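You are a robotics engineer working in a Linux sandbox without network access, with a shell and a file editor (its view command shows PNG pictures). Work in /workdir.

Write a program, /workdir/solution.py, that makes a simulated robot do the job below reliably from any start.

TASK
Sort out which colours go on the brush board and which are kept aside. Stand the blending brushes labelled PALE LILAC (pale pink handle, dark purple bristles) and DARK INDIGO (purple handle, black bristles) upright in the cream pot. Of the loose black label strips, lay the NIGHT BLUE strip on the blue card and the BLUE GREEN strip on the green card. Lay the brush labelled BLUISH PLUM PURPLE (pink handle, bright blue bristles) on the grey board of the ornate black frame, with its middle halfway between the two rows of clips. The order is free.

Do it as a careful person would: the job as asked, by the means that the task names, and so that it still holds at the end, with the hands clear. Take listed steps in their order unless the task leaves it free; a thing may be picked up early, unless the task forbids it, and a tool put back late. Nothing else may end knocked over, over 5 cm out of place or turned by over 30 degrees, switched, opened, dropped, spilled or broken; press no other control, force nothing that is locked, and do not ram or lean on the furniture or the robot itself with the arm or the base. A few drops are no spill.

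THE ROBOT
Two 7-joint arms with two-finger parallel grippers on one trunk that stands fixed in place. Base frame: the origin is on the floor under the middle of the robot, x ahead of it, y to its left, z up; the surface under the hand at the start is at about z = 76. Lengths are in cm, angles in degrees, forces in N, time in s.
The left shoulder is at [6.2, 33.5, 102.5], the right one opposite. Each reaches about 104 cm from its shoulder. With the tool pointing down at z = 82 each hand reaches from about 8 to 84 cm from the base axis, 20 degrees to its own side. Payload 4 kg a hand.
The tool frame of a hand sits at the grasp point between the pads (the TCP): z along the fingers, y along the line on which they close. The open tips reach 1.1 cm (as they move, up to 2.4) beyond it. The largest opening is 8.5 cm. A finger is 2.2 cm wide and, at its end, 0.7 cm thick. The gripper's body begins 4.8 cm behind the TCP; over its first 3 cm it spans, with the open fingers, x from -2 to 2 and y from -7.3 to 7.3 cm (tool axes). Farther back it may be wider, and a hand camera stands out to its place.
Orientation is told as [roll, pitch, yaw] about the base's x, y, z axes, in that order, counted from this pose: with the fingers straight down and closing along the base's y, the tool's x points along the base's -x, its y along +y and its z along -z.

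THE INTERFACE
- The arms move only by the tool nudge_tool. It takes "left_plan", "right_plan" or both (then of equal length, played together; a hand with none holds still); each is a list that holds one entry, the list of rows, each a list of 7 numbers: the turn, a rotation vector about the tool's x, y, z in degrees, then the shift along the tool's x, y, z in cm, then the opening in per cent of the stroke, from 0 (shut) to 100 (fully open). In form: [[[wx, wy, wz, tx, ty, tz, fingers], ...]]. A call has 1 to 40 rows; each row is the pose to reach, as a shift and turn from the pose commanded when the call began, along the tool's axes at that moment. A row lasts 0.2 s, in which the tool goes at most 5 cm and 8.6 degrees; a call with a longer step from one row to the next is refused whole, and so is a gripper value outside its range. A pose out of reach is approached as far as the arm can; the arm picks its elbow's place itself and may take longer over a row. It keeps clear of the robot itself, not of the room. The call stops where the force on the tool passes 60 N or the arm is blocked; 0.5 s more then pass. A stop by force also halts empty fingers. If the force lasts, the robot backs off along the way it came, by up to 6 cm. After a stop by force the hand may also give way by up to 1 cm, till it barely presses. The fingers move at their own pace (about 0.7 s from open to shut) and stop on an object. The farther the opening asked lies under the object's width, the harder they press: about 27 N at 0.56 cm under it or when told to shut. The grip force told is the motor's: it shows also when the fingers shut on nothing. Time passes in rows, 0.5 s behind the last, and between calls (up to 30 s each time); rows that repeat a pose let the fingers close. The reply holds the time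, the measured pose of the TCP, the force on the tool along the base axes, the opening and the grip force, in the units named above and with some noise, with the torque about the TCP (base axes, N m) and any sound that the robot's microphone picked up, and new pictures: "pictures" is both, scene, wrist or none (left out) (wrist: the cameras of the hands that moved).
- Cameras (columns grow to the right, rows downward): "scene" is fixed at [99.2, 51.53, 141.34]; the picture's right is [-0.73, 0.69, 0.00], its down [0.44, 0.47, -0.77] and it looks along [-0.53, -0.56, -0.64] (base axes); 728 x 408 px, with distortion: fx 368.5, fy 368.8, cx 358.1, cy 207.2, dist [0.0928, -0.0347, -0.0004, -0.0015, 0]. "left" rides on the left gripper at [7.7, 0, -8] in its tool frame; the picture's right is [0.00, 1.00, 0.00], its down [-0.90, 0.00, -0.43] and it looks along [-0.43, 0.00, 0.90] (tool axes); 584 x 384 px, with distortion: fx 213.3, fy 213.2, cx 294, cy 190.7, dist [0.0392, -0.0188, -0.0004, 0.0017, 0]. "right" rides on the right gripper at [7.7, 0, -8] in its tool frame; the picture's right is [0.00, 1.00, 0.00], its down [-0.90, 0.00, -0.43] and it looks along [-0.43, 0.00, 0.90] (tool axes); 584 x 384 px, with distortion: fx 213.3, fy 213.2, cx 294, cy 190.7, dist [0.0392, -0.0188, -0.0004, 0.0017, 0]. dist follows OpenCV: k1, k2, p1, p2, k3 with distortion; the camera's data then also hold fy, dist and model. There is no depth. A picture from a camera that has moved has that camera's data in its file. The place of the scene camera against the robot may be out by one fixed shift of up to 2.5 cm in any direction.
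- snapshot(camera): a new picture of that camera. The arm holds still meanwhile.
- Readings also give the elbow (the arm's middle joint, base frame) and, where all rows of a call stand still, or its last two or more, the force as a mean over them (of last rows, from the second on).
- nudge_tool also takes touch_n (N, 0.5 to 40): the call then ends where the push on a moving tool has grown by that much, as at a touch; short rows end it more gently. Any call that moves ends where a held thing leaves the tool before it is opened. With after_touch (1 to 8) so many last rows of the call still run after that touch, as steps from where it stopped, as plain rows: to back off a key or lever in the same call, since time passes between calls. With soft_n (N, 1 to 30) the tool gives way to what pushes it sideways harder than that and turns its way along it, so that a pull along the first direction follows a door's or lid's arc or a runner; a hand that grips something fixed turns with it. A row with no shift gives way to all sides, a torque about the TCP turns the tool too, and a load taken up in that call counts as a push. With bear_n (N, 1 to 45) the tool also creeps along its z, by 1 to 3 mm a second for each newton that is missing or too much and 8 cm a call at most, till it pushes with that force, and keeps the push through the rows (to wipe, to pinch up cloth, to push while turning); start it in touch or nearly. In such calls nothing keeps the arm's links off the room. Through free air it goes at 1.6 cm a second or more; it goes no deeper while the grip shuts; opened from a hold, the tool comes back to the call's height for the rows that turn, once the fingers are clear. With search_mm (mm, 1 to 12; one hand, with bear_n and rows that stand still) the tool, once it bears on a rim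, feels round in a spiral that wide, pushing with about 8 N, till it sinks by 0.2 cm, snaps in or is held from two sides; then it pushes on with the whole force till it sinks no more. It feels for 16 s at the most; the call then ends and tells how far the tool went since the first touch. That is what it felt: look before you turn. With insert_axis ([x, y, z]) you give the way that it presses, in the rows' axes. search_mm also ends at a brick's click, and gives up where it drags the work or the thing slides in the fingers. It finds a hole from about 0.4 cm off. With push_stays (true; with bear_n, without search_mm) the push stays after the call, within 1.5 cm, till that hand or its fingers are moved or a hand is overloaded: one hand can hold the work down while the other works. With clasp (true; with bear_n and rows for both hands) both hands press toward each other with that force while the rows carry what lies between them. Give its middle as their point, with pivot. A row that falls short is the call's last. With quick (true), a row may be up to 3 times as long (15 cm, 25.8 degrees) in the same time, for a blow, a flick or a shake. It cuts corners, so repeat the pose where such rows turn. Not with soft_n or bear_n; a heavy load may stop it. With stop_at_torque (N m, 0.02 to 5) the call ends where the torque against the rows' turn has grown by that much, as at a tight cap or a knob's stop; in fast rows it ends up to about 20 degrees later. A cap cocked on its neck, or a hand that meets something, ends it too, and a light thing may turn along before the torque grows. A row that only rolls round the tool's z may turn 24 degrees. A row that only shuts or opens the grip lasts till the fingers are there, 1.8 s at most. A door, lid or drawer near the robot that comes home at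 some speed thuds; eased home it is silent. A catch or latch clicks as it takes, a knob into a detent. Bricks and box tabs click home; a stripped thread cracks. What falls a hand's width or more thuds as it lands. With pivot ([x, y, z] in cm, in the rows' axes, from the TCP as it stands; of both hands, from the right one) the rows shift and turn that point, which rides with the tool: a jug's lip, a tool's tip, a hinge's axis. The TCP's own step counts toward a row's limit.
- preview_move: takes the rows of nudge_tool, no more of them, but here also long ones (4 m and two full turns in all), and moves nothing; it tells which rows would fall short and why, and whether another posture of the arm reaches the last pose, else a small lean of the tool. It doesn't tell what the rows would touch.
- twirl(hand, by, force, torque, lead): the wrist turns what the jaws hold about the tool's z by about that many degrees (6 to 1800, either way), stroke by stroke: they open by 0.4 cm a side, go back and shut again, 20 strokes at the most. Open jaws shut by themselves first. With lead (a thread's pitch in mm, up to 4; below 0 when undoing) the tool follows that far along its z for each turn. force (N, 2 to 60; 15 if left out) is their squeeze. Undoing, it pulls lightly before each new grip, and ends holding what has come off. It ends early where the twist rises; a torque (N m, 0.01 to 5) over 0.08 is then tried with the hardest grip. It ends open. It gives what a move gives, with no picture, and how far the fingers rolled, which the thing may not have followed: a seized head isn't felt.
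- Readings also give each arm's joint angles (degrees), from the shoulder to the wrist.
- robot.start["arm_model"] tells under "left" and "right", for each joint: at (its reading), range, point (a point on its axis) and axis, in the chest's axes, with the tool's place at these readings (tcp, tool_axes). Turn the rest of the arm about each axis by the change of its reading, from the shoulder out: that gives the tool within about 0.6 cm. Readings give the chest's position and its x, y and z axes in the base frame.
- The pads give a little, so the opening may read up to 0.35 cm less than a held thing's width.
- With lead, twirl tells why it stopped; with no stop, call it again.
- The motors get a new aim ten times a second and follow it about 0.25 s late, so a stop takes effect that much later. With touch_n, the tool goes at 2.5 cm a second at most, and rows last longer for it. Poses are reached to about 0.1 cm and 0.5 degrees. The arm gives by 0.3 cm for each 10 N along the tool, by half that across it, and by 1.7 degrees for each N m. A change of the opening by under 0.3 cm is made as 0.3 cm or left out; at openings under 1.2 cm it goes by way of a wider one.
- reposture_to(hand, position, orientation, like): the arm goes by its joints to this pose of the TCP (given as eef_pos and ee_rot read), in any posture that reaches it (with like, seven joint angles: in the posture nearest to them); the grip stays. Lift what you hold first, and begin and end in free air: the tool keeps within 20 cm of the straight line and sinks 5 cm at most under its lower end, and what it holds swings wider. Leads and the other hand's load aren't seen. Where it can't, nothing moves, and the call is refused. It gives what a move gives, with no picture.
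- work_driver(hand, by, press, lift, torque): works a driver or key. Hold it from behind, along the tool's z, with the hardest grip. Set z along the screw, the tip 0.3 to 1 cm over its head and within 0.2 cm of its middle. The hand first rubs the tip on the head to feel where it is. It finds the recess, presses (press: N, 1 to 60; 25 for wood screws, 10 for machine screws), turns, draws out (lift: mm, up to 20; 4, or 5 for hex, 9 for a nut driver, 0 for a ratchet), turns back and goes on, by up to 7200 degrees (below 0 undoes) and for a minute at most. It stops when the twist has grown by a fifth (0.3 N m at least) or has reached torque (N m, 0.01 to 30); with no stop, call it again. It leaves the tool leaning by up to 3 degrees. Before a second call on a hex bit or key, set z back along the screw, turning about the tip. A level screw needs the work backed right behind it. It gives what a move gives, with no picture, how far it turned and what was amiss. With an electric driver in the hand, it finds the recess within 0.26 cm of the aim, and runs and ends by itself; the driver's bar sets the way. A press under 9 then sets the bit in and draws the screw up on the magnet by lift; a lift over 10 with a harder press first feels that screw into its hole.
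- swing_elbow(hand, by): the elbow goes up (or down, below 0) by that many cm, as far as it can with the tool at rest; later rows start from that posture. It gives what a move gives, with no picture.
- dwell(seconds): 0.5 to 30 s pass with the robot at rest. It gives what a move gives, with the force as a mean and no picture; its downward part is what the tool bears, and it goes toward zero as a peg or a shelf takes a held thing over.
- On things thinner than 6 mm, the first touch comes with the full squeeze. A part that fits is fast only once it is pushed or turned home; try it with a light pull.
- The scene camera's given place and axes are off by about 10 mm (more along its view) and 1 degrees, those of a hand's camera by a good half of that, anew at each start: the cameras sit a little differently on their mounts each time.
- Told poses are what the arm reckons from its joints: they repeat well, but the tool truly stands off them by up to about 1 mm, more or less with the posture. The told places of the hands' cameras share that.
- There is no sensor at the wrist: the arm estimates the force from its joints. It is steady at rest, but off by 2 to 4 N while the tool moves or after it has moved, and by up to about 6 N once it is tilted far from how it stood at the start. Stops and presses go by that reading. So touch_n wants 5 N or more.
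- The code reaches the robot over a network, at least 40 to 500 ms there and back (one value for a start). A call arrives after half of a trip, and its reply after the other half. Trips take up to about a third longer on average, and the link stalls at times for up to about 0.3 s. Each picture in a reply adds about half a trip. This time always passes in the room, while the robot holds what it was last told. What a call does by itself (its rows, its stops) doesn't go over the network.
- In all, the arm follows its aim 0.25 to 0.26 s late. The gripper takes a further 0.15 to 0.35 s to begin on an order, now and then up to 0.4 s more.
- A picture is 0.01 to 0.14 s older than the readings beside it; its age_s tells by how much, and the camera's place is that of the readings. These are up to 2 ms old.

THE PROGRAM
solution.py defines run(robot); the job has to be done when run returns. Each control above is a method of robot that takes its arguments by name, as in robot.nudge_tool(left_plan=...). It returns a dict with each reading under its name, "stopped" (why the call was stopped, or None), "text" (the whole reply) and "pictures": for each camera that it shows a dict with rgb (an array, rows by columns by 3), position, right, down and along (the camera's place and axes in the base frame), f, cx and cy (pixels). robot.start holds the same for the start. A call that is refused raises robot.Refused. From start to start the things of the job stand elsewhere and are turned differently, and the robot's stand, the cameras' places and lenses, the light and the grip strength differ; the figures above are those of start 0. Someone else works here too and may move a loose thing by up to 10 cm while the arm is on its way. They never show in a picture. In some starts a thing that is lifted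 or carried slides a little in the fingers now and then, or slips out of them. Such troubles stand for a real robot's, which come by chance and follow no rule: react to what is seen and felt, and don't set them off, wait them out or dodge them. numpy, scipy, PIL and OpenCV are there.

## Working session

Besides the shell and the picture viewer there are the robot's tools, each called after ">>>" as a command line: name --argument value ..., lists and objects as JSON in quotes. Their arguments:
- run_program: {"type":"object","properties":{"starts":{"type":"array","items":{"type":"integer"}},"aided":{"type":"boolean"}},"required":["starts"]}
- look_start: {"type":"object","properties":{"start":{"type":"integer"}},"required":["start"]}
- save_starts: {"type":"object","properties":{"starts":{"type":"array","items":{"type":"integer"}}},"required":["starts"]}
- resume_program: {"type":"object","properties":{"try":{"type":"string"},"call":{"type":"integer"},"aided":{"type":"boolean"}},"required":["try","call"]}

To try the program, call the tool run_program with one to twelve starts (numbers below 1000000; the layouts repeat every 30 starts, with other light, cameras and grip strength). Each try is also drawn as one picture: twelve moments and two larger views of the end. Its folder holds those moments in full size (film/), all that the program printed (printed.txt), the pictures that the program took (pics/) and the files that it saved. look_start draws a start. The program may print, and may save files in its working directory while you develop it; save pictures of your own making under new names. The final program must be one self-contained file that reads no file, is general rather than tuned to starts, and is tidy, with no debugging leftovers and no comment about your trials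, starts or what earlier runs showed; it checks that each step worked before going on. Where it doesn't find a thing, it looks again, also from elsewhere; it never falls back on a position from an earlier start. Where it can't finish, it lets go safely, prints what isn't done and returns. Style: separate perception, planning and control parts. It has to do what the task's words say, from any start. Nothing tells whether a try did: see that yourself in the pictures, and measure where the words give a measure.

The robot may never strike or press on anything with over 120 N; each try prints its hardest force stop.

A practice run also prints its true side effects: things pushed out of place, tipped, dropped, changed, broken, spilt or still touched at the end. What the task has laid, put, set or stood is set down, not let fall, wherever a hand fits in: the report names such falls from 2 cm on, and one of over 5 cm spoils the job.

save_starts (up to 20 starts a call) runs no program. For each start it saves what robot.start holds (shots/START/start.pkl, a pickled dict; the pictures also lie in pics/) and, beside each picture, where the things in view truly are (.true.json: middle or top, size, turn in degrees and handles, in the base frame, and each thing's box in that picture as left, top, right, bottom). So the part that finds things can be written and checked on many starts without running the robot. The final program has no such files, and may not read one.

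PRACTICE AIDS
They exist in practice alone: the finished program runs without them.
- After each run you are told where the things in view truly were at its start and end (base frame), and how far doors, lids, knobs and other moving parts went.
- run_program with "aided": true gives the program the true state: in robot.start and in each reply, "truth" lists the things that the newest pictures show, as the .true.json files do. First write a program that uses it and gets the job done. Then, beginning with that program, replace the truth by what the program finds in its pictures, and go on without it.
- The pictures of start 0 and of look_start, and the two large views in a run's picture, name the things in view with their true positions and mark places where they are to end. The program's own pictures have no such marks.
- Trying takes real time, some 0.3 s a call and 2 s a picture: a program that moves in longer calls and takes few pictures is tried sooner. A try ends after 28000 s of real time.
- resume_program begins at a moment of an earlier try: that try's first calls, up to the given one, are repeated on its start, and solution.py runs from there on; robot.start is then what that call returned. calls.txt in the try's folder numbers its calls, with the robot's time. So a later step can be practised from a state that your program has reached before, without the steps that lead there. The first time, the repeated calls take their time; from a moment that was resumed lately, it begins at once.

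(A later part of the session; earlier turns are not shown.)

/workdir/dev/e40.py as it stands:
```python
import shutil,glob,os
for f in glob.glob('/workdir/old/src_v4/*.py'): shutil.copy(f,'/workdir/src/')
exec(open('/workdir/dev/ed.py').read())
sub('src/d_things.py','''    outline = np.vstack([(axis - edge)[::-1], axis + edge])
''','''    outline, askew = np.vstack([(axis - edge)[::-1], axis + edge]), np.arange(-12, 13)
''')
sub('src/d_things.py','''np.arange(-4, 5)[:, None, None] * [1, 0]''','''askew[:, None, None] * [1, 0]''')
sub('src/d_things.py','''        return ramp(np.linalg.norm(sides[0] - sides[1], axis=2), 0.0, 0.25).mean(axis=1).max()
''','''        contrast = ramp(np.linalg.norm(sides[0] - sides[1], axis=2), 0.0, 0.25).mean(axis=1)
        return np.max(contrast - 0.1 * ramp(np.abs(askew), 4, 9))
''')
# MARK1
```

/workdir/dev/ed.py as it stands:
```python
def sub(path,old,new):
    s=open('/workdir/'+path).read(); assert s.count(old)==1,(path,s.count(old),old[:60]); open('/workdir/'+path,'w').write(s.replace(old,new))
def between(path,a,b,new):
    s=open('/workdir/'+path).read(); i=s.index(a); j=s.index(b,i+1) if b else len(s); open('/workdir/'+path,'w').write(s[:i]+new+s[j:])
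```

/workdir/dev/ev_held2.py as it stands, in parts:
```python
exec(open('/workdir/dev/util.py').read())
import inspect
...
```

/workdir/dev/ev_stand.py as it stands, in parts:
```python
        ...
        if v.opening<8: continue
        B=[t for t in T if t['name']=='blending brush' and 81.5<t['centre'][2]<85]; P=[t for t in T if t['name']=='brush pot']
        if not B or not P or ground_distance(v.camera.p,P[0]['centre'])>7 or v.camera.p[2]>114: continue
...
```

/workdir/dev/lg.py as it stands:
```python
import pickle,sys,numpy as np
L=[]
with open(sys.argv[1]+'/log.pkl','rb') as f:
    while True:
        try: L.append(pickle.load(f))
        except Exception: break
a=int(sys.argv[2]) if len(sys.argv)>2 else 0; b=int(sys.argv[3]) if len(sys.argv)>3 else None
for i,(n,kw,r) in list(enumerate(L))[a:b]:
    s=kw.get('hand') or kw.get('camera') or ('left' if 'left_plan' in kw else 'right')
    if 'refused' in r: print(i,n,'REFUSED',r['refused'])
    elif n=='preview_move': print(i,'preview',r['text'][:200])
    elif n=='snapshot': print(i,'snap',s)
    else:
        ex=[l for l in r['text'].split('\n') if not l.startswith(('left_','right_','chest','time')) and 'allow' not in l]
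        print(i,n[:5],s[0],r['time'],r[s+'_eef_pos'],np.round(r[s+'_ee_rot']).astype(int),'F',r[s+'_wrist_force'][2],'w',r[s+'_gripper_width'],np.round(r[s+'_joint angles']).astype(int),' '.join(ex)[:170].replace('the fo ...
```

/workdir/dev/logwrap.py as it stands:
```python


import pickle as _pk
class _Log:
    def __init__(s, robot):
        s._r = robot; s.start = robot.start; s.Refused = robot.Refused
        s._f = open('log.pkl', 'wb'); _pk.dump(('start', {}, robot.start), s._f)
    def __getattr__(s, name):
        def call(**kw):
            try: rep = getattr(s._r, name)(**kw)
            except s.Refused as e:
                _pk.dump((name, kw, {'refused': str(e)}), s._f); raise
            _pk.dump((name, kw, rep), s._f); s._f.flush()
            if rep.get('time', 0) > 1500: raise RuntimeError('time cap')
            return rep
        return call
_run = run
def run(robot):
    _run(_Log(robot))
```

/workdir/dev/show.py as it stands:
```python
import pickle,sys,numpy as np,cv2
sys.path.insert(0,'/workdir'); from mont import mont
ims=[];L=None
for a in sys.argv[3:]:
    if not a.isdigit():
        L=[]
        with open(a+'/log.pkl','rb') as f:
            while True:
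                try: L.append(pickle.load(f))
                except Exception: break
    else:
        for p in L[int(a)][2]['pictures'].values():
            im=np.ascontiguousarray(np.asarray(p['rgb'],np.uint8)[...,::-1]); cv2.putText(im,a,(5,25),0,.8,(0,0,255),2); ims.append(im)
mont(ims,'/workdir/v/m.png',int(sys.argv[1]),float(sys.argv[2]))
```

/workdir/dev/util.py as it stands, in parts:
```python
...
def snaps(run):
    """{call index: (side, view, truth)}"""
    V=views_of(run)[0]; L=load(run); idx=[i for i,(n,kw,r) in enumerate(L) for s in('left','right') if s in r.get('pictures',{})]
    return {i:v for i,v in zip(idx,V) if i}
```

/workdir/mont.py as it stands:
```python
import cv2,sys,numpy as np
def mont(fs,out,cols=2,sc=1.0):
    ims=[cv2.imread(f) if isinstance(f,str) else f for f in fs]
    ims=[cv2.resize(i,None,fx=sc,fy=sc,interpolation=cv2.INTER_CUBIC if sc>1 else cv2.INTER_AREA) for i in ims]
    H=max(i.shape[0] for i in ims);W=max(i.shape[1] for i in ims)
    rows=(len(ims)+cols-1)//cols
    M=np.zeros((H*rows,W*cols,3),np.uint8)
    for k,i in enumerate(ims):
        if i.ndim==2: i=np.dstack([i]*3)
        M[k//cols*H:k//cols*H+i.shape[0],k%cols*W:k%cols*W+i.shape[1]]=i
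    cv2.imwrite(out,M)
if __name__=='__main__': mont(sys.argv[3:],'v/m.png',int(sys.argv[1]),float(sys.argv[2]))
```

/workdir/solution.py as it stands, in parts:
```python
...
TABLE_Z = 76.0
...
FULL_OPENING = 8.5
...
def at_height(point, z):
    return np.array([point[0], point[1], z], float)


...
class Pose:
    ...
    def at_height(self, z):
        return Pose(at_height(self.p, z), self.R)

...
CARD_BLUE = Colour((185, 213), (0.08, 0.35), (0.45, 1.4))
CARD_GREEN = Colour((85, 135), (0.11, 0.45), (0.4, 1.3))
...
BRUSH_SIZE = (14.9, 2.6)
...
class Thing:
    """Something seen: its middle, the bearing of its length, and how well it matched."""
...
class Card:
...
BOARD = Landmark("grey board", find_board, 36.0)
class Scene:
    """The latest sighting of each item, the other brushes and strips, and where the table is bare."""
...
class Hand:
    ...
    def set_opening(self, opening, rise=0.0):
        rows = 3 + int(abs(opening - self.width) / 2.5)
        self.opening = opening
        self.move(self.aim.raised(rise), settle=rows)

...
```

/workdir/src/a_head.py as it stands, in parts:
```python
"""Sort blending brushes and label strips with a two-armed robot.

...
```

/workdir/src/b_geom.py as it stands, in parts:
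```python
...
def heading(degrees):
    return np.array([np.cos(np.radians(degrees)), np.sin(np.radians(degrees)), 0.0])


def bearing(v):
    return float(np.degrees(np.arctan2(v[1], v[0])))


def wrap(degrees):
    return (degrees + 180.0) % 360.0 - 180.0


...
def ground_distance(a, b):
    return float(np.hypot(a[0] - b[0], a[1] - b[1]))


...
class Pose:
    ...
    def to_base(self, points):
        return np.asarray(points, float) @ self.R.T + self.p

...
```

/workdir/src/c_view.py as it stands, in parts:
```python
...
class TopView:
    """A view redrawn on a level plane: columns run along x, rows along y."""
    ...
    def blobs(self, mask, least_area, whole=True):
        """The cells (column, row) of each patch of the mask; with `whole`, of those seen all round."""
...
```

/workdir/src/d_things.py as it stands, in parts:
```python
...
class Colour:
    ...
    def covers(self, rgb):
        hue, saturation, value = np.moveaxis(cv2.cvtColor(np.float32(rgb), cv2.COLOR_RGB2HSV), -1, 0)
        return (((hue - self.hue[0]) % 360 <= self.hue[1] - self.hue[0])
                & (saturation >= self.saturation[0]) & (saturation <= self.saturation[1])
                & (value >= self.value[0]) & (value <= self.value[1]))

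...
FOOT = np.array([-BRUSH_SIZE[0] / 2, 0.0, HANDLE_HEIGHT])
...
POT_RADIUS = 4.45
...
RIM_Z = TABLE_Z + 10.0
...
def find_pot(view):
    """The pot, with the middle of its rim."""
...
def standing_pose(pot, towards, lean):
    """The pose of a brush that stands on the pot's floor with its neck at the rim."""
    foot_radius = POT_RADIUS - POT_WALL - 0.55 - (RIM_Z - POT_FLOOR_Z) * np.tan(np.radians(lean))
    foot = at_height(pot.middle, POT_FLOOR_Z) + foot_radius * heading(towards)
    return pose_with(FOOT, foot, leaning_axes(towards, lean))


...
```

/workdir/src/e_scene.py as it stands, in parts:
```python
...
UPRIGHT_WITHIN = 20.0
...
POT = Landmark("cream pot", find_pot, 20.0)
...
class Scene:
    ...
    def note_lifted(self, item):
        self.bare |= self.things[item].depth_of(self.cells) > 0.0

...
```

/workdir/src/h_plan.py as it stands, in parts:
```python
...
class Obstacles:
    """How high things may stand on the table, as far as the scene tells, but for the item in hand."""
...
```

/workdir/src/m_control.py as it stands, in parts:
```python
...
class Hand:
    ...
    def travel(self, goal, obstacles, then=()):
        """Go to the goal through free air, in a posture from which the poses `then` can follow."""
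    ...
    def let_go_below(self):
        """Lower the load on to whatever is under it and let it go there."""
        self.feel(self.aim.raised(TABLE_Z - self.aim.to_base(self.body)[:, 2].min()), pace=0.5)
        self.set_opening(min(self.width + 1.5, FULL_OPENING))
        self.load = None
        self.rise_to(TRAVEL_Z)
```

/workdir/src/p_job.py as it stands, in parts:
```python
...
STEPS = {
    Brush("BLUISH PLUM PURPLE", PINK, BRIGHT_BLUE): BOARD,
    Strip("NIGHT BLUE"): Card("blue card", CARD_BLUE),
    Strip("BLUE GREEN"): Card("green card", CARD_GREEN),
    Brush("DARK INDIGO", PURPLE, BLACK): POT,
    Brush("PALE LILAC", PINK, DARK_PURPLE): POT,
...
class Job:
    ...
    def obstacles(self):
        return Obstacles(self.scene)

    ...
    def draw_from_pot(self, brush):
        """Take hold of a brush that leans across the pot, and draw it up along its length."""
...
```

```bash
cd /workdir && cat > dev/ev_stand2.py <<'E'
exec(open('/workdir/dev/util.py').read())
items=[k for k in STEPS if STEPS[k] is POT]
def stats(view,pot,handle,bristles):
    top = TopView(view, RIM_Z, 0.1, (pot.middle[:2] - 9.0, pot.middle[:2] + 9.0))
    colours = cv2.blur(top.rgb, (3, 3))
    on_handle = replace(handle, saturation=(0.17, 1.0), value=(0.1, 2.0)).covers(colours)
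    for cells in top.blobs(ndimage.binary_dilation(on_handle | bristles.covers(colours)), 2.0, whole=False):
        spots = top.to_base(cells[on_handle[cells[:, 1], cells[:, 0]]]); offsets=spots - pot.middle
        radii = np.linalg.norm(offsets, axis=1)
        if np.sum(radii < POT_RADIUS - 0.7) * top.step ** 2 > 0.6:
            towards = bearing(offsets[radii > np.percentile(radii, 95) - 1.5].mean(axis=0))
            foot = np.percentile(offsets @ heading(towards), 2)
            pose=standing_pose(pot, towards, np.interp(foot, [-0.7, 1.7], [32.0, 5.0]))
            f=pose.to_base(FOOT); c=view.camera.p; ff=c+(f-c)*(c[2]-RIM_Z)/(c[2]-f[2])
            return round(foot,1),round((ff-pot.middle)@heading(towards),1),round(np.sum(radii < POT_RADIUS - 0.7) * top.step ** 2,1),round(np.percentile(radii,98),1)
for run in sys.argv[1:]:
    out=[]
    for i,(s,v,T) in snaps(run).items():
        if v.opening<8: continue
        B=[t for t in T if t['name']=='blending brush' and 81.5<t['centre'][2]<85]; P=[t for t in T if t['name']=='brush pot']
        if not B or not P or ground_distance(v.camera.p,P[0]['centre'])>7 or v.camera.p[2]>114: continue
        pot=find_pot(v)
        if not pot: continue
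        out+=[(i,it.name[0],*map(float,r)) for it in items if (r:=stats(v,pot,it.handle,it.bristles))]
    out.sort(key=lambda o:o[3]-o[2])
    print(run[5:],len(out),out[:3])
E
python dev/ev_stand2.py $(ls -d runs/02[3-9]*/log.pkl | xargs -n1 dirname)
```

```text
023_start13 8 [(241, 'D', 2.2, 1.8, 2.3, 7.1), (244, 'D', 2.2, 1.8, 2.3, 7.2), (192, 'D', 2.6, 2.2, 1.7, 6.8)]
023_start15 8 [(249, 'D', 1.9, 1.4, 2.8, 7.6), (249, 'P', -0.7, -1.2, 4.4, 6.4), (252, 'D', 2.0, 1.5, 2.6, 7.4)]
023_start22 8 [(237, 'P', 2.6, 2.1, 1.8, 7.1), (240, 'D', 2.2, 1.8, 2.1, 7.2), (234, 'D', 1.7, 1.3, 2.8, 7.8)]
023_start25 8 [(179, 'D', 2.0, 1.4, 2.7, 7.8), (182, 'D', 2.0, 1.4, 2.6, 7.8), (233, 'D', 2.4, 1.8, 2.2, 7.4)]
023_start26 8 [(247, 'D', 1.9, 1.4, 2.7, 7.6), (244, 'D', 1.7, 1.3, 2.9, 7.8), (250, 'D', 2.2, 1.9, 2.1, 7.2)]
023_start29 8 [(238, 'D', -0.8, -1.8, 5.1, 7.8), (245, 'D', -0.7, -1.7, 5.1, 7.7), (241, 'D', -0.7, -1.6, 5.0, 7.8)]
024_start10 8 [(190, 'D', 2.6, 2.1, 1.7, 6.8), (193, 'D', 2.4, 1.9, 2.0, 7.0), (238, 'D', 2.1, 1.6, 2.5, 7.3)]
024_start12 8 [(263, 'D', 2.1, 1.4, 2.4, 7.4), (266, 'D', 2.5, 1.9, 1.8, 7.0), (269, 'D', 2.5, 1.9, 1.8, 6.9)]
024_start14 8 [(280, 'D', 2.3, 1.8, 2.1, 7.2), (283, 'D', 2.3, 1.8, 2.1, 7.3), (277, 'D', 2.7, 2.3, 1.5, 6.8)]
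024_start16 8 [(186, 'D', 2.5, 2.1, 1.9, 6.8), (235, 'P', 2.5, 2.1, 1.7, 7.1), (232, 'P', 2.6, 2.3, 1.5, 5.8)]
024_start17 19 [(531, 'D', 1.1, 0.2, 4.0, 8.0), (458, 'D', 1.4, 0.6, 3.4, 8.2), (583, 'P', 2.1, 1.7, 2.3, 6.7)]
024_start18 16 [(353, 'D', 2.2, 1.7, 2.3, 7.3), (516, 'D', 2.1, 1.6, 2.6, 7.3), (516, 'P', 2.4, 1.9, 1.8, 6.1)]
024_start19 8 [(192, 'D', 2.4, 1.9, 2.0, 6.8), (239, 'P', 2.1, 1.7, 2.3, 6.5), (188, 'D', 2.4, 2.0, 2.0, 6.6)]
024_start29 8 [(186, 'D', 2.0, 1.7, 2.3, 7.5), (189, 'D', 2.0, 1.7, 2.3, 7.6), (237, 'D', 1.8, 1.5, 3.0, 7.8)]
025_start21 18 [(614, 'D', 2.2, 1.8, 2.4, 6.9), (705, 'D', 2.1, 1.7, 2.6, 6.8), (581, 'D', 2.2, 1.9, 2.3, 6.7)]
025_start23 25 [(880, 'D', 1.9, 1.5, 2.8, 7.3), (467, 'D', 2.4, 2.1, 2.1, 6.5), (519, 'D', 1.5, 1.3, 3.3, 7.4)]
025_start24 8 [(419, 'P', 2.2, 1.3, 2.2, 7.8), (425, 'P', 2.5, 1.6, 1.7, 6.8), (422, 'P', 2.4, 1.6, 1.9, 6.7)]
025_start27 10 [(409, 'D', -1.2, -2.0, 4.8, 7.7), (416, 'D', -1.0, -1.8, 4.7, 7.6), (363, 'D', -0.7, -1.4, 5.5, 7.6)]
025_start28 20 [(362, 'D', 2.0, 1.5, 2.5, 7.4), (389, 'D', 2.1, 1.6, 2.4, 7.4), (417, 'D', 2.0, 1.5, 2.4, 7.3)]
027_start18 8 [(221, 'D', 2.0, 1.5, 2.7, 7.8), (224, 'D', 1.9, 1.5, 2.8, 7.7), (274, 'P', 2.4, 2.0, 1.8, 5.9)]
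027_start47 8 [(248, 'P', -0.7, -1.5, 4.6, 7.3), (251, 'P', -0.7, -1.5, 4.6, 7.3), (245, 'P', -0.7, -1.4, 4.7, 7.2)]
028_start17 25 [(93, 'D', -0.5, -1.1, 5.3, 7.7), (90, 'D', -0.5, -1.0, 5.3, 7.6), (551, 'P', -0.5, -1.0, 4.3, 7.0)]
028_start5 14 [(88, 'D', -0.5, -1.3, 5.1, 7.6), (91, 'D', -0.6, -1.3, 5.0, 7.6), (171, 'P', -0.7, -1.3, 4.6, 6.8)]
028_start8 14 [(180, 'P', -1.0, -1.8, 4.9, 6.8), (177, 'P', -1.3, -1.9, 5.1, 6.9), (124, 'D', 2.5, 2.0, 1.9, 6.9)]
029_start23 16 [(360, 'D', 1.8, 1.5, 2.8, 7.4), (216, 'D', 2.4, 2.1, 2.1, 6.6), (418, 'P', 2.3, 2.0, 1.8, 6.8)]
029_start24 8 [(310, 'P', 1.8, 1.3, 2.1, 7.4), (313, 'P', 1.8, 1.4, 2.3, 7.3), (316, 'P', 1.8, 1.4, 2.3, 7.3)]
029_start27 9 [(265, 'P', 2.5, 2.1, 1.5, 6.6), (268, 'P', 2.4, 2.0, 1.5, 6.7), (271, 'P', 2.4, 2.0, 1.5, 6.8)]
029_start28 24 [(522, 'D', 2.8, 1.5, 1.8, 6.2), (525, 'D', 2.7, 1.6, 2.1, 6.4), (528, 'D', 2.8, 1.9, 2.0, 6.6)]
```

```bash
cd /workdir && python - <<'E'
s=open('dev/e40.py').read()
s=s.replace('contrast - 0.1 * ramp','contrast - 0.05 * ramp')
s=s[:s.index('# MARK1')]+'''# MARK1
sub('src/e_scene.py',"""        self.standing = {}
        self.handled = set()
""","""        self.standing = {}
        self.stood = set()
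        self.handled = set()
""")
sub('src/e_scene.py',"""    def note_lifted(self, item):
""","""    def note_lifted(self, item):
        self.stood.discard(item)
""")
sub('src/e_scene.py',"""        del self.standing[brush]
""","""        del self.standing[brush]
        self.stood.discard(brush)
""")
sub('src/e_scene.py',"""    def note_moved(self, item, pose):
""","""    def note_stood(self, brush, pose):
        self.standing[brush] = pose
        self.stood.add(brush)
        self.note_moved(brush, pose)

    def note_moved(self, item, pose):
""")
sub('src/e_scene.py',"""        return brush in self.standing and self.standing[brush].R[2, 0] > np.cos(np.radians(UPRIGHT_WITHIN))
""","""        \\"\\"\\"One that came to the pot by falling does not count: it may lean on the wall from outside.\\"\\"\\"
        pose = self.standing.get(brush)
        return bool(pose) and brush in self.stood and pose.R[2, 0] > np.cos(np.radians(UPRIGHT_WITHIN))
""")
sub('src/p_job.py',"""                    self.scene.standing[brush] = place.pose
                    self.scene.note_moved(brush, place.pose)
""","""                    self.scene.note_stood(brush, place.pose)
""")
# MARK2
'''
open('dev/e40.py','w').write(s)
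E
python dev/e40.py && cat dev/potonly.py && cat > dev/prehandled.py <<'E'


_init0 = Job.__init__
def _init(self, robot):
    _init0(self, robot)
    for hand in self.hands.values():
        if hand.width < 8: hand.set_opening(FULL_OPENING)
Job.__init__ = _init
_survey0 = Job.survey
def _survey(self):
    _survey0(self)
    for k in STEPS:
        if STEPS[k] is POT:
            self.scene.handled.add(k)
            self.scene.things.setdefault(k, Thing(at_height(self.scene.things[POT].middle, TABLE_Z) + [5, 0, 0], 0.0, BRUSH_SIZE))
Job.survey = _survey
E
cat src/*.py dev/potonly.py dev/prehandled.py dev/logwrap.py > solution.py && python -c "import solution" && python dev/ev_held2.py runs/028_start17 runs/029_start28
```

```text
# development only: the two pot brushes, each first released so that its foot slides
for _k in list(STEPS):
    if STEPS[_k] is not POT: del STEPS[_k]
_leave0 = Hand.leave_standing
_n = {'calls': 0}
def _leave(self):
    _n['calls'] += 1
    if self.load.needs_room and _n.get('spoiled', 0) < 2:
        _n['spoiled'] = _n.get('spoiled', 0) + 1
        brush = self.aim @ self.load.tool.inverse()
        towards = bearing(brush.R[:, 2]); centre = brush.to_base(FOOT) - 2.8 * heading(towards)
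        goal = standing_pose(Thing(at_height(centre, RIM_Z), 0, (9, 9)), towards, 27.0) @ self.load.tool
        try: self.move(self.aim.raised(1.5), goal.raised(1.5), goal.raised(0.4), pace=0.5)
        except Trouble as t: print('spoil', t)
        print('SPOILED')
    _leave0(self)
Hand.leave_standing = _leave
_survey0 = Scene.note_survey
Scene.note_survey = lambda self, items, views: _survey0(self, {*items, BOARD, Card("blue card", CARD_BLUE), Card("green card", CARD_GREEN)}, views)
028_start17 201 g0 [ 2.8 -0.   6.1] [-16]
028_start17 279 g0 [ 3.  -0.1  6.3] [-15]
028_start17 321 g0 [2.9 0.  6.2] [-15]
028_start17 363 g0 [ 2.8 -0.1  6.2] [-15]
028_start17 408 g0 [3.  0.  6.3] [-15]
028_start17 450 g0 [ 2.9 -0.   6.3] [-16]
028_start17 490 g0 [3.  0.1 6.1] [-16]
028_start17 529 g0 [ 0.7 -0.   6.8] [6]
029_start28 372 g1 [4.9 0.4 6.1] [-46]
029_start28 375 g1 [4.9 0.4 6.2] [-24]
029_start28 378 g1 [4.8 0.4 6.2] [-7]
029_start28 381 g1 [4.8 0.4 6.2] [-7]
029_start28 384 g1 [4.8 0.5 6.2] [-7]
029_start28 387 g1 [4.9 0.4 6.2] [-7]
029_start28 390 g1 [4.8 0.4 6.2] [-6]
029_start28 393 g1 [4.8 0.4 6.2] [-6]
029_start28 511 g0 [ 3.  -0.   6.2] [-33]
0 55 [-46.2 -18.1  -1.7   2.4   5.8]
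```

>>> resume_program --try "029_start28" --call 404 --aided true

```text
start 28: the program crashed; ended at 1082 s after 35 calls; force stops 0; side effects: none; picture: runs/030_start28/film.png
truly, at the start (base frame, cm): blending brush middle [67.5, 2.1, 77.2], turned 9.0 degrees; brush pot middle [32.1, 14.0, 81.0], turned 142.0 degrees; blending brush middle [67.2, -12.9, 77.2], turned 4.0 degrees; label strip middle [70.8, -28.6, 76.1], its own corners [[71.3, -25.3, 76.3], [69.5, -31.6, 76.3], [70.3, -31.9, 76.3], [72.1, -25.6, 76.3]], 100% lying open; blank card middle [41.9, -9.0, 76.0], turned -73.0 degrees; label strip middle [66.2, -25.6, 76.1], its own corners [[64.1, -22.5, 76.1], [67.5, -29.2, 76.1], [68.3, -28.7, 76.1], [64.9, -22.1, 76.1]], 100% lying open; blank card middle [32.1, -25.7, 76.0], turned -17.0 degrees; blending brush middle [67.6, -7.3, 77.2], turned 1.0 degrees; board middle top [84.5, 24.0, 76.9], turned -90.0 degrees; label strip middle [56.0, -10.0, 76.0], its own corners [[54.7, -6.5, 76.1], [56.5, -13.8, 76.1], [57.3, -13.5, 76.1], [55.5, -6.3, 76.1]], 100% lying open; label strip middle [54.2, -23.7, 76.0], its own corners [[54.5, -20.0, 76.1], [53.0, -27.2, 76.1], [53.9, -27.4, 76.1], [55.4, -20.2, 76.1]], 100% lying open; label strip middle [57.4, -25.2, 76.1], its own corners [[56.5, -21.8, 76.2], [57.4, -28.7, 76.2], [58.3, -28.6, 76.2], [57.4, -21.7, 76.2]], 100% lying open; blending brush middle [68.7, -1.0, 77.2], turned -5.0 degrees; label strip middle [60.2, -24.1, 76.1], its own corners [[60.3, -20.6, 76.2], [59.2, -27.5, 76.3], [60.1, -27.6, 76.3], [61.2, -20.7, 76.2]], 100% lying open; blending brush middle [67.8, -4.4, 77.2], turned -1.0 degrees; blending brush middle [72.2, 14.5, 78.1], turned -1.0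 degrees
truly, at the end (base frame, cm): blending brush middle [35.5, 10.5, 77.1], turned -111.0 degrees; brush pot middle [32.1, 14.1, 81.0], turned 142.0 degrees; blending brush middle [29.8, 19.5, 82.5], turned -60.0 degrees; label strip middle [70.8, -28.6, 76.1], its own corners [[71.3, -25.3, 76.3], [69.5, -31.6, 76.3], [70.3, -31.9, 76.3], [72.1, -25.6, 76.3]], 100% lying open; blank card middle [41.9, -9.0, 76.0], turned -73.0 degrees; label strip middle [66.2, -25.6, 76.1], its own corners [[64.1, -22.5, 76.1], [67.5, -29.2, 76.1], [68.3, -28.7, 76.1], [64.9, -22.1, 76.1]], 100% lying open; blank card middle [32.1, -25.7, 76.0], turned -17.0 degrees; blending brush middle [82.8, 24.0, 78.1], turned 90.0 degrees; board middle top [84.5, 24.0, 76.9], turned -90.0 degrees
truly, parts that move: loose clip tongue turns from 0 (shut) to 28 (open) degrees: -0 at the start, -0 to -0 on the way, -0 at the end; loose clip tongue turns from 0 (shut) to 28 (open) degrees: -0 at the start, -0 to -0 on the way, -0 at the end; loose clip tongue turns from 0 (shut) to 28 (open) degrees: -0 at the start, -0 to -0 on the way, -0 at the end; third lower clip tongue turns from 0 (shut) to 28 (open) degrees: -0 at the start, -0 to -0 on the way, -0 at the end; fourth lower clip tongue turns from 0 (shut) to 28 (open) degrees: -0 at the start, -0 to -0 on the way, -0 at the end; fifth lower clip tongue turns from 0 (shut) to 28 (open) degrees: -0 at the start, -0 to -0 on the way, -0 at the end; second lower clip tongue turns from 0 (shut) to 28 (open) degrees: -0 at the start, -0 to -0 on the way, -0 at the end; first lower clip tongue turns from 0 (shut) to 28 (open) degrees: -0 at the start, -0 to -0 on the way, -0 at the end
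NOT DONE: DARK INDIGO to the cream pot
NOT DONE: PALE LILAC to the cream pot
Traceback (most recent call last):
  File "solution.py", line 2212, in run
    _run(_Log(robot))
    ~~~~^^^^^^^^^^^^^
  File "solution.py", line 2152, in run
    job.work()
    ~~~~~~~~^^
  File "solution.py", line 2131, in work
    self.survey()
    ~~~~~~~~~~~^^
  File "solution.py", line 2188, in _survey
    _survey0(self)
    ~~~~~~~~^^^^^^
  File "solution.py", line 1782, in survey
    self.scene.note_survey({*STEPS, *STEPS.values()}, views)
    ~~~~~~~~~~~~~~~~~~~~~~^^^^^^^^^^^^^^^^^^^^^^^^^^^^^^^^^^
  File "solution.py", line 2177, in <lambda>
    Scene.note_survey = lambda self, items, views: _survey0(self, {*items, BOARD, Card("blue card", CARD_BLUE), Card("green card", CARD_GREEN)}, views)
                                                   ~~~~~~~~^^^^^^^^^^^^^^^^^^^^^^^^^^^^^^^^^^^^^^^^^^^^^^^^^^^^^^^^^^^^^^^^^^^^^^^^^^^^^^^^^^^^^^^^^^^^
TypeError: Job.survey() takes 1 positional argument but 3 were given
```

```bash
cd /workdir && cat > dev/prehandled.py <<'E'


for _k in list(STEPS):
    if STEPS[_k] is not POT: del STEPS[_k]
_note0 = Scene.note_survey
Scene.note_survey = lambda self, items, views: _note0(self, {*items, BOARD, Card("blue card", CARD_BLUE), Card("green card", CARD_GREEN)}, views)
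_init0 = Job.__init__
def _init(self, robot):
    _init0(self, robot)
    for hand in self.hands.values():
        if hand.width < 8: hand.set_opening(FULL_OPENING)
Job.__init__ = _init
_survey0 = Job.survey
def _survey(self):
    _survey0(self)
    for k in STEPS:
        self.scene.handled.add(k)
        self.scene.things.setdefault(k, Thing(at_height(self.scene.things[POT].middle, TABLE_Z) + [5, 0, 0], 0.0, BRUSH_SIZE))
Job.survey = _survey
E
python dev/e40.py && cat src/*.py dev/prehandled.py dev/logwrap.py > solution.py && python -c "import solution"
```

```text
(no output)
```

>>> resume_program --try "029_start28" --call 404 --aided true

```text
start 28: the program crashed; ended at 1511 s after 200 calls; force stops 0; side effects: brush indigo is still touched; brush indigo was dropped, not set down; picture: runs/031_start28/film.png
truly, at the start (base frame, cm): blending brush middle [67.5, 2.1, 77.2], turned 9.0 degrees; brush pot middle [32.1, 14.0, 81.0], turned 142.0 degrees; blending brush middle [67.2, -12.9, 77.2], turned 4.0 degrees; label strip middle [70.8, -28.6, 76.1], its own corners [[71.3, -25.3, 76.3], [69.5, -31.6, 76.3], [70.3, -31.9, 76.3], [72.1, -25.6, 76.3]], 100% lying open; blank card middle [41.9, -9.0, 76.0], turned -73.0 degrees; label strip middle [66.2, -25.6, 76.1], its own corners [[64.1, -22.5, 76.1], [67.5, -29.2, 76.1], [68.3, -28.7, 76.1], [64.9, -22.1, 76.1]], 100% lying open; blank card middle [32.1, -25.7, 76.0], turned -17.0 degrees; blending brush middle [67.6, -7.3, 77.2], turned 1.0 degrees; board middle top [84.5, 24.0, 76.9], turned -90.0 degrees; label strip middle [56.0, -10.0, 76.0], its own corners [[54.7, -6.5, 76.1], [56.5, -13.8, 76.1], [57.3, -13.5, 76.1], [55.5, -6.3, 76.1]], 100% lying open;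 label strip middle [54.2, -23.7, 76.0], its own corners [[54.5, -20.0, 76.1], [53.0, -27.2, 76.1], [53.9, -27.4, 76.1], [55.4, -20.2, 76.1]], 100% lying open; label strip middle [57.4, -25.2, 76.1], its own corners [[56.5, -21.8, 76.2], [57.4, -28.7, 76.2], [58.3, -28.6, 76.2], [57.4, -21.7, 76.2]], 100% lying open; blending brush middle [68.7, -1.0, 77.2], turned -5.0 degrees; label strip middle [60.2, -24.1, 76.1], its own corners [[60.3, -20.6, 76.2], [59.2, -27.5, 76.3], [60.1, -27.6, 76.3], [61.2, -20.7, 76.2]], 100% lying open; blending brush middle [67.8, -4.4, 77.2], turned -1.0 degrees; blending brush middle [72.2, 14.5, 78.1], turned -1.0 degrees
truly, at the end (base frame, cm): blending brush middle [35.5, 10.5, 77.1], turned -111.0 degrees; brush pot middle [32.1, 14.1, 81.0], turned 142.0 degrees; blending brush middle [16.0, 19.8, 70.2], turned 60.0 degrees; label strip middle [70.8, -28.6, 76.1], its own corners [[71.3, -25.3, 76.3], [69.5, -31.6, 76.3], [70.3, -31.9, 76.3], [72.1, -25.6, 76.3]], 100% lying open; blank card middle [41.9, -9.0, 76.0], turned -73.0 degrees; label strip middle [66.2, -25.6, 76.1], its own corners [[64.1, -22.5, 76.1], [67.5, -29.2, 76.1], [68.3, -28.7, 76.1], [64.9, -22.1, 76.1]], 100% lying open; blank card middle [32.1, -25.7, 76.0], turned -17.0 degrees; blending brush middle [82.8, 24.0, 78.1], turned 90.0 degrees; board middle top [84.5, 24.0, 76.9], turned -90.0 degrees
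truly, parts that move: loose clip tongue turns from 0 (shut) to 28 (open) degrees: -0 at the start, -0 to -0 on the way, -0 at the end; loose clip tongue turns from 0 (shut) to 28 (open) degrees: -0 at the start, -0 to -0 on the way, -0 at the end; loose clip tongue turns from 0 (shut) to 28 (open) degrees: -0 at the start, -0 to -0 on the way, -0 at the end; third lower clip tongue turns from 0 (shut) to 28 (open) degrees: -0 at the start, -0 to -0 on the way, -0 at the end; fourth lower clip tongue turns from 0 (shut) to 28 (open) degrees: -0 at the start, -0 to -0 on the way, -0 at the end; fifth lower clip tongue turns from 0 (shut) to 28 (open) degrees: -0 at the start, -0 to -0 on the way, -0 at the end; second lower clip tongue turns from 0 (shut) to 28 (open) degrees: -0 at the start, -0 to -0 on the way, -0 at the end; sixth lower clip tongue turns from 0 (shut) to 28 (open) degrees: -0 at the start, -0 to -0 on the way, -0 at the end
ile "solution.py", line 1809, in sight
    view = self.look_at(expected.corners(0.5), item.look_distance)
  File "solution.py", line 1793, in look_at
    hand.travel(pose, obstacles)
    ~~~~~~~~~~~^^^^^^^^^^^^^^^^^
  File "solution.py", line 1643, in travel
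    self.move_exactly(*route, pace=3.5 if self.load else 4.8)
    ~~~~~~~~~~~~~~~~~^^^^^^^^^^^^^^^^^^^^^^^^^^^^^^^^^^^^^^^^
  File "solution.py", line 1590, in move_exactly
    self.move(*waypoints, pace=pace, settle=1)
    ~~~~~~~~~^^^^^^^^^^^^^^^^^^^^^^^^^^^^^^^^^
  File "solution.py", line 1583, in move
    stopped = self._follow(waypoints, pace, settle)
  File "solution.py", line 1572, in _follow
    reply = self._nudge(batch, **options)
  File "solution.py", line 1535, in _nudge
    reply = self.robot.nudge_tool(**self._plan(poses), **options)
  File "solution.py", line 2189, in call
    if rep.get('time', 0) > 1500: raise RuntimeError('time cap')
                                  ^^^^^^^^^^^^^^^^^^^^^^^^^^^^^^
RuntimeError: time cap

During handling of the above exception, another exception occurred:

Traceback (most recent call last):
  File "solution.py", line 2194, in run
    _run(_Log(robot))
    ~~~~^^^^^^^^^^^^^
  File "solution.py", line 2156, in run
    job.finish()
    ~~~~~~~~~~^^
  File "solution.py", line 2144, in finish
    hand.park(self.obstacles)
    ~~~~~~~~~^^^^^^^^^^^^^^^^
  File "solution.py", line 1655, in park
    self.travel(self.rest, obstacles)
    ~~~~~~~~~~~^^^^^^^^^^^^^^^^^^^^^^
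  File "solution.py", line 1643, in travel
    self.move_exactly(*route, pace=3.5 if self.load else 4.8)
    ~~~~~~~~~~~~~~~~~^^^^^^^^^^^^^^^^^^^^^^^^^^^^^^^^^^^^^^^^
  File "solution.py", line 1590, in move_exactly
    self.move(*waypoints, pace=pace, settle=1)
    ~~~~~~~~~^^^^^^^^^^^^^^^^^^^^^^^^^^^^^^^^^
  File "solution.py", line 1583, in move
    stopped = self._follow(waypoints, pace, settle)
  File "solution.py", line 1572, in _follow
    reply = self._nudge(batch, **options)
  File "solution.py", line 1535, in _nudge
    reply = self.robot.nudge_tool(**self._plan(poses), **options)
  File "solution.py", line 2189, in call
    if rep.get('time', 0) > 1500: raise RuntimeError('time cap')
                                  ^^^^^^^^^^^^^^^^^^^^^^^^^^^^^^
RuntimeError: time cap
```

```bash
cd /workdir && head -20 runs/031_start28/printed.txt | cut -c1-150; python dev/lg.py runs/031_start28 28 62 | cut -c1-130
```

```text
DARK INDIGO: stopped in row 20 (right hand): the held thing left the tool; the commanded pose is now the measured one
DARK INDIGO: no clear view of DARK INDIGO
DARK INDIGO: DARK INDIGO is nowhere to be seen
Traceback (most recent call last):
  File "solution.py", line 2152, in run
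    job.work()
    ~~~~~~~~^^
  File "solution.py", line 2134, in work
    if item not in self.done and any(self.attempt(item, self.place_and_check) for _ in range(ATTEMPTS)):
                                 ~~~^^^^^^^^^^^^^^^^^^^^^^^^^^^^^^^^^^^^^^^^^^^^^^^^^^^^^^^^^^^^^^^^^^^
  File "solution.py", line 2134, in <genexpr>
    if item not in self.done and any(self.attempt(item, self.place_and_check) for _ in range(ATTEMPTS)):
                                     ~~~~~~~~~~~~^^^^^^^^^^^^^^^^^^^^^^^^^^^^
  File "solution.py", line 2119, in attempt
    return action(item)
  File "solution.py", line 2127, in place_and_check
    self.carry_out(item)
    ~~~~~~~~~~~~~~^^^^^^
  File "solution.py", line 2087, in carry_out
    self.sight(item)
28 nudge l 1064.7 [57.94, 18.0, 101.72] [  0  22 180] F -0.7 w 8.53 [ 28  19  11  93   4  47 -21] 
29 snap left
30 preview every row is in reach
31 nudge l 1069.9 [52.49, 7.77, 95.81] [   0   20 -110] F -1.3 w 8.53 [  56   40   31   73    1   75 -101] 
32 snap left
33 preview every row is in reach
34 nudge l 1099.8 [32.95, 9.01, 96.72] [  0  10 -80] F -0.5 w 8.53 [  73   20   36  102   -5   69 -136] 
35 snap left
36 preview every row is in reach
37 nudge l 1108.1 [32.18, 64.28, 107.49] [  0   0 126] F -0.3 w 8.53 [-26  14  32  87  -7  81 112] 
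38 nudge l 1109.7 [30.01, 66.01, 108.0] [  0   0 120] F 0.0 w 8.53 [-30  14  32  86  -8  82 122] 
39 nudge r 1112.3 [30.04, -66.03, 108.0] [   0    0 -120] F -2.0 w 5.04 [-34  14  27  85  -6  82 121] 
40 preview every row is in reach
41 nudge r 1121.8 [29.95, 19.04, 99.39] [  0   0 113] F -1.0 w 5.04 [  82   41   37   62  -24   84 -117] 
42 nudge r 1123.3 [30.02, 18.98, 99.15] [  0   0 113] F 0.1 w 5.04 [  82   41   37   62  -23   84 -117] 
43 snap right
44 nudge r 1125.9 [30.03, 19.02, 91.9] [  0   0 113] F -1.4 w 5.04 [  83   44   36   70  -25   73 -115] 
45 nudge r 1128.4 [30.02, 19.03, 89.1] [  0   0 113] F -0.1 w 5.04 [  83   46   35   72  -26   69 -114] 
46 nudge r 1131.3 [30.03, 19.05, 89.19] [  0   0 113] F 0.2 w 2.05 [  83   46   35   72  -26   69 -114] 
47 nudge r 1132.8 [30.07, 19.0, 89.61] [  0   0 113] F -3.1 w 2.05 [  83   46   35   72  -26   70 -114] 
48 nudge r 1135.6 [29.94, 19.38, 93.65] [  0   0 113] F -2.4 w 2.02 [  83   44   35   68  -24   76 -116] 
49 preview every row is in reach
50 nudge r 1139.2 [30.89, 17.39, 101.06] [  0   0 110] F -1.7 w 1.84 [  82   39   38   63  -23   85 -118] 
51 snap right
52 preview every row is in reach
53 nudge r 1145.0 [28.64, 13.51, 101.05] [   0   17 -170] F -2.1 w 1.84 [ 89  25  25  85   4  63 -59] 
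54 snap right
55 preview every row is in reach
56 nudge r 1151.9 [33.65, 11.05, 101.08] [ -1  41 -62] F -3.8 w 0.0 [ 27  27 -11  93 -41  62 102] heard: thud stopped in row 20 (r
57 dwell r 1153.9 [33.63, 11.04, 101.07] [ -1  41 -62] F -3.7 w 0.0 [ 27  27 -11  93 -41  62 102] 
58 preview every row is in reach
59 nudge r 1162.2 [30.05, -66.03, 107.95] [   0    0 -120] F -2.1 w 0.0 [-32  14  29  86  -7  82 122] 
60 preview every row is in reach
61 nudge l 1168.6 [37.39, 14.13, 96.65] [ 0 10  0] F 0.5 w 8.53 [ 17  20 -13  99   0  70 150] 
```

```bash
cd /workdir && python dev/show.py 2 1.0 runs/031_start28 35 43 51 54
```

```text
(no output)
```

View /workdir/v/m.png

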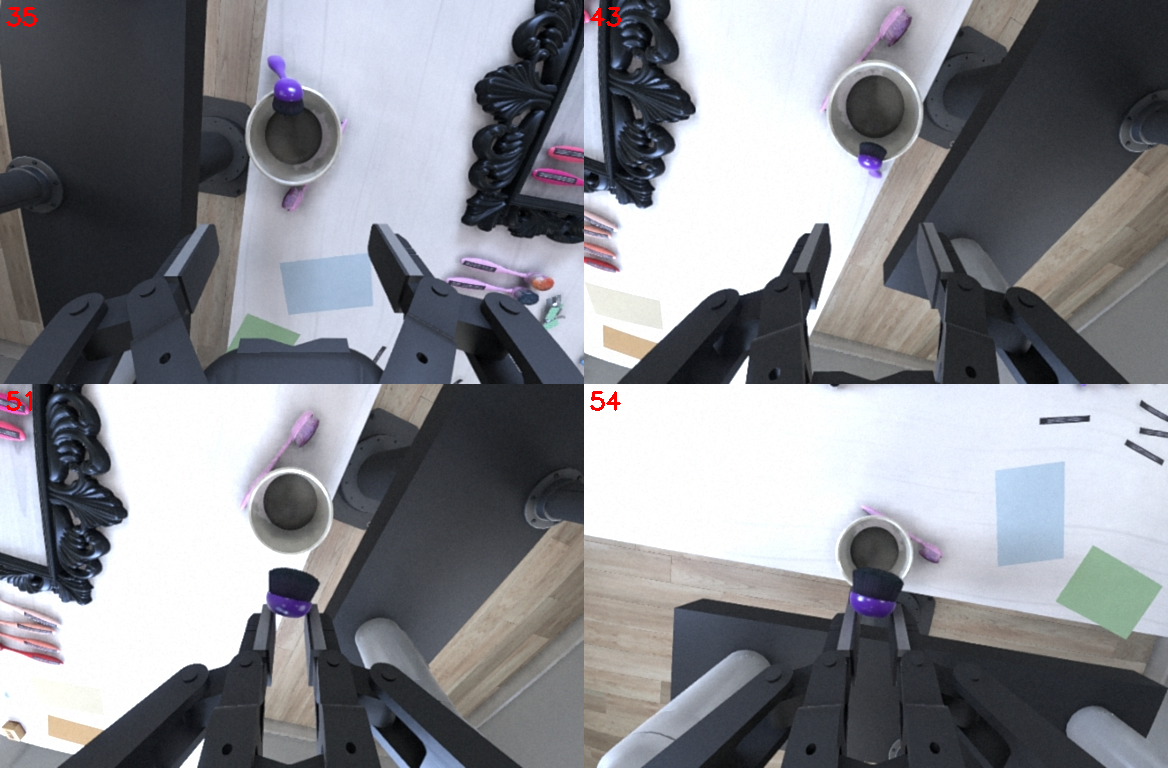

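```bash
cd /workdir && python - <<'E'
s=open('dev/e40.py').read()
s=s[:s.index('# MARK2')]+'''# MARK2
between('src/e_scene.py','    def stands_upright','    def is_other',"""    def leans_across_pot(self, brush):
        return self.standing[brush].R[2, 0] < np.cos(np.radians(UPRIGHT_WITHIN))

    def stands_upright(self, brush):
        \\"\\"\\"One that came to the pot by falling does not count: it may lean on the wall from outside.\\"\\"\\"
        return brush in self.stood and brush in self.standing and not self.leans_across_pot(brush)

""")
sub('src/p_job.py',"""            if not self.scene.stands_upright(item):
                self.draw_from_pot(item)
""","""            if self.scene.leans_across_pot(item):
                self.draw_from_pot(item)
""")
sub('src/h_plan.py',"""    def lift_for(self""","""    def clear_spot(self, near):
        \\"\\"\\"A spot with much bare table round it, not far from the point.\\"\\"\\"
        merit = np.minimum(self.room, 8.0) - 0.1 * np.linalg.norm(self.cells - at_height(near, TABLE_Z), axis=2)
        return self.cells[np.unravel_index(merit.argmax(), merit.shape)]

    def lift_for(self""")
sub('src/p_job.py',"""        if hand.load:
            hand.let_go_below()
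""","""        if hand.load:
            hand.let_go_over_table(Obstacles(self.scene, item))
""")
sub('src/m_control.py',"""    def let_go_below(self):
        \\"\\"\\"Lower the load on to whatever is under it and let it go there.\\"\\"\\"
""","""    def let_go_over_table(self, obstacles):
        \\"\\"\\"Lower the load as it hangs, on to bare table if the arm gets there, and let it go.\\"\\"\\"
        with contextlib.suppress(OutOfReach):
            self.travel(Pose(obstacles.clear_spot(self.aim.p), self.aim.R).at_height(self.aim.p[2]), obstacles)
""")
# MARK3
'''
open('dev/e40.py','w').write(s)
E
python dev/e40.py && cat src/*.py > solution.py && python -c "import solution" && awk 'length>120' solution.py | wc -l && python - <<'E'
import ast,re,collections
s=open('/workdir/solution.py').read(); t=ast.parse(s)
names=[n.name for n in ast.walk(t) if isinstance(n,(ast.FunctionDef,ast.ClassDef))]
names+=[x.id for n in ast.walk(t) if isinstance(n,ast.Assign) for x in n.targets if isinstance(x,ast.Name) and x.id.isupper()]
names+=[a.asname or a.name for n in ast.walk(t) if isinstance(n,(ast.Import,ast.ImportFrom)) for a in n.names]
c=collections.Counter(re.findall(r'\w+',s))
print([n for n in set(names) if c[n]<2])
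E
python -m pyflakes solution.py 2>&1 | head; grep -n '#' solution.py | grep -v '====\|----' | cut -c1-150
```

```text
0
['__matmul__', 'wrap']
python3.13: No module named pyflakes
21:# Geometry
124:# Perception: cameras
289:# Perception: things
322:HANDLE_OUTLINE = np.array([  # place along the brush from its middle, and half the width there
331:BRISTLE_REACH = 1.95  # from the handle's axis
351:    roll: int = 0  # of a brush that does not lie face up
825:# Perception: what is known of the scene
1008:# Planning
1040:        self.limits[5, 0] = 5.0  # a straight wrist may flip over
1154:        # Pale parts of a strange thing look like table, so its other parts are joined up.
1287:HOLDS = [  # place along the brush, its width there, and the opening that clears it
1296:    tool: Pose  # in the thing's frame
1297:    points: np.ndarray  # of the thing, in the tool's frame
1298:    width: float  # of the thing between the pads
1299:    opening: float  # with which the fingers come and go
1300:    needs_room: bool = False  # whether the fingers too, not only the gripper's body, must be well clear of all else
1302:    turn_cost: float = 0.0  # for each degree that the thing is turned in this grip
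1384:    opening = opening if opening < FULL_OPENING - 0.4 else FULL_OPENING  # the jaws make no finer step
1488:# Control
1729:# The job
1754:        self.fruitless = []  # camera places from which a thing was looked for in vain
```

```bash
cd /workdir && python - <<'E'
s=open('dev/e40.py').read()
s=s[:s.index('# MARK3')]+'''# MARK3
between('src/b_geom.py','def wrap(','def at_height(','')
# MARK4
'''
open('dev/e40.py','w').write(s)
E
grep -q 'def wrap' dev/util.py || echo 'def wrap(d): return (d+180.0)%360.0-180.0' >> dev/util.py
python dev/e40.py && cat src/*.py > solution.py && python -c "import solution" && md5sum solution.py
```

```text
66e2ed1da1fd018a1f54fb579507bc23  solution.py
```

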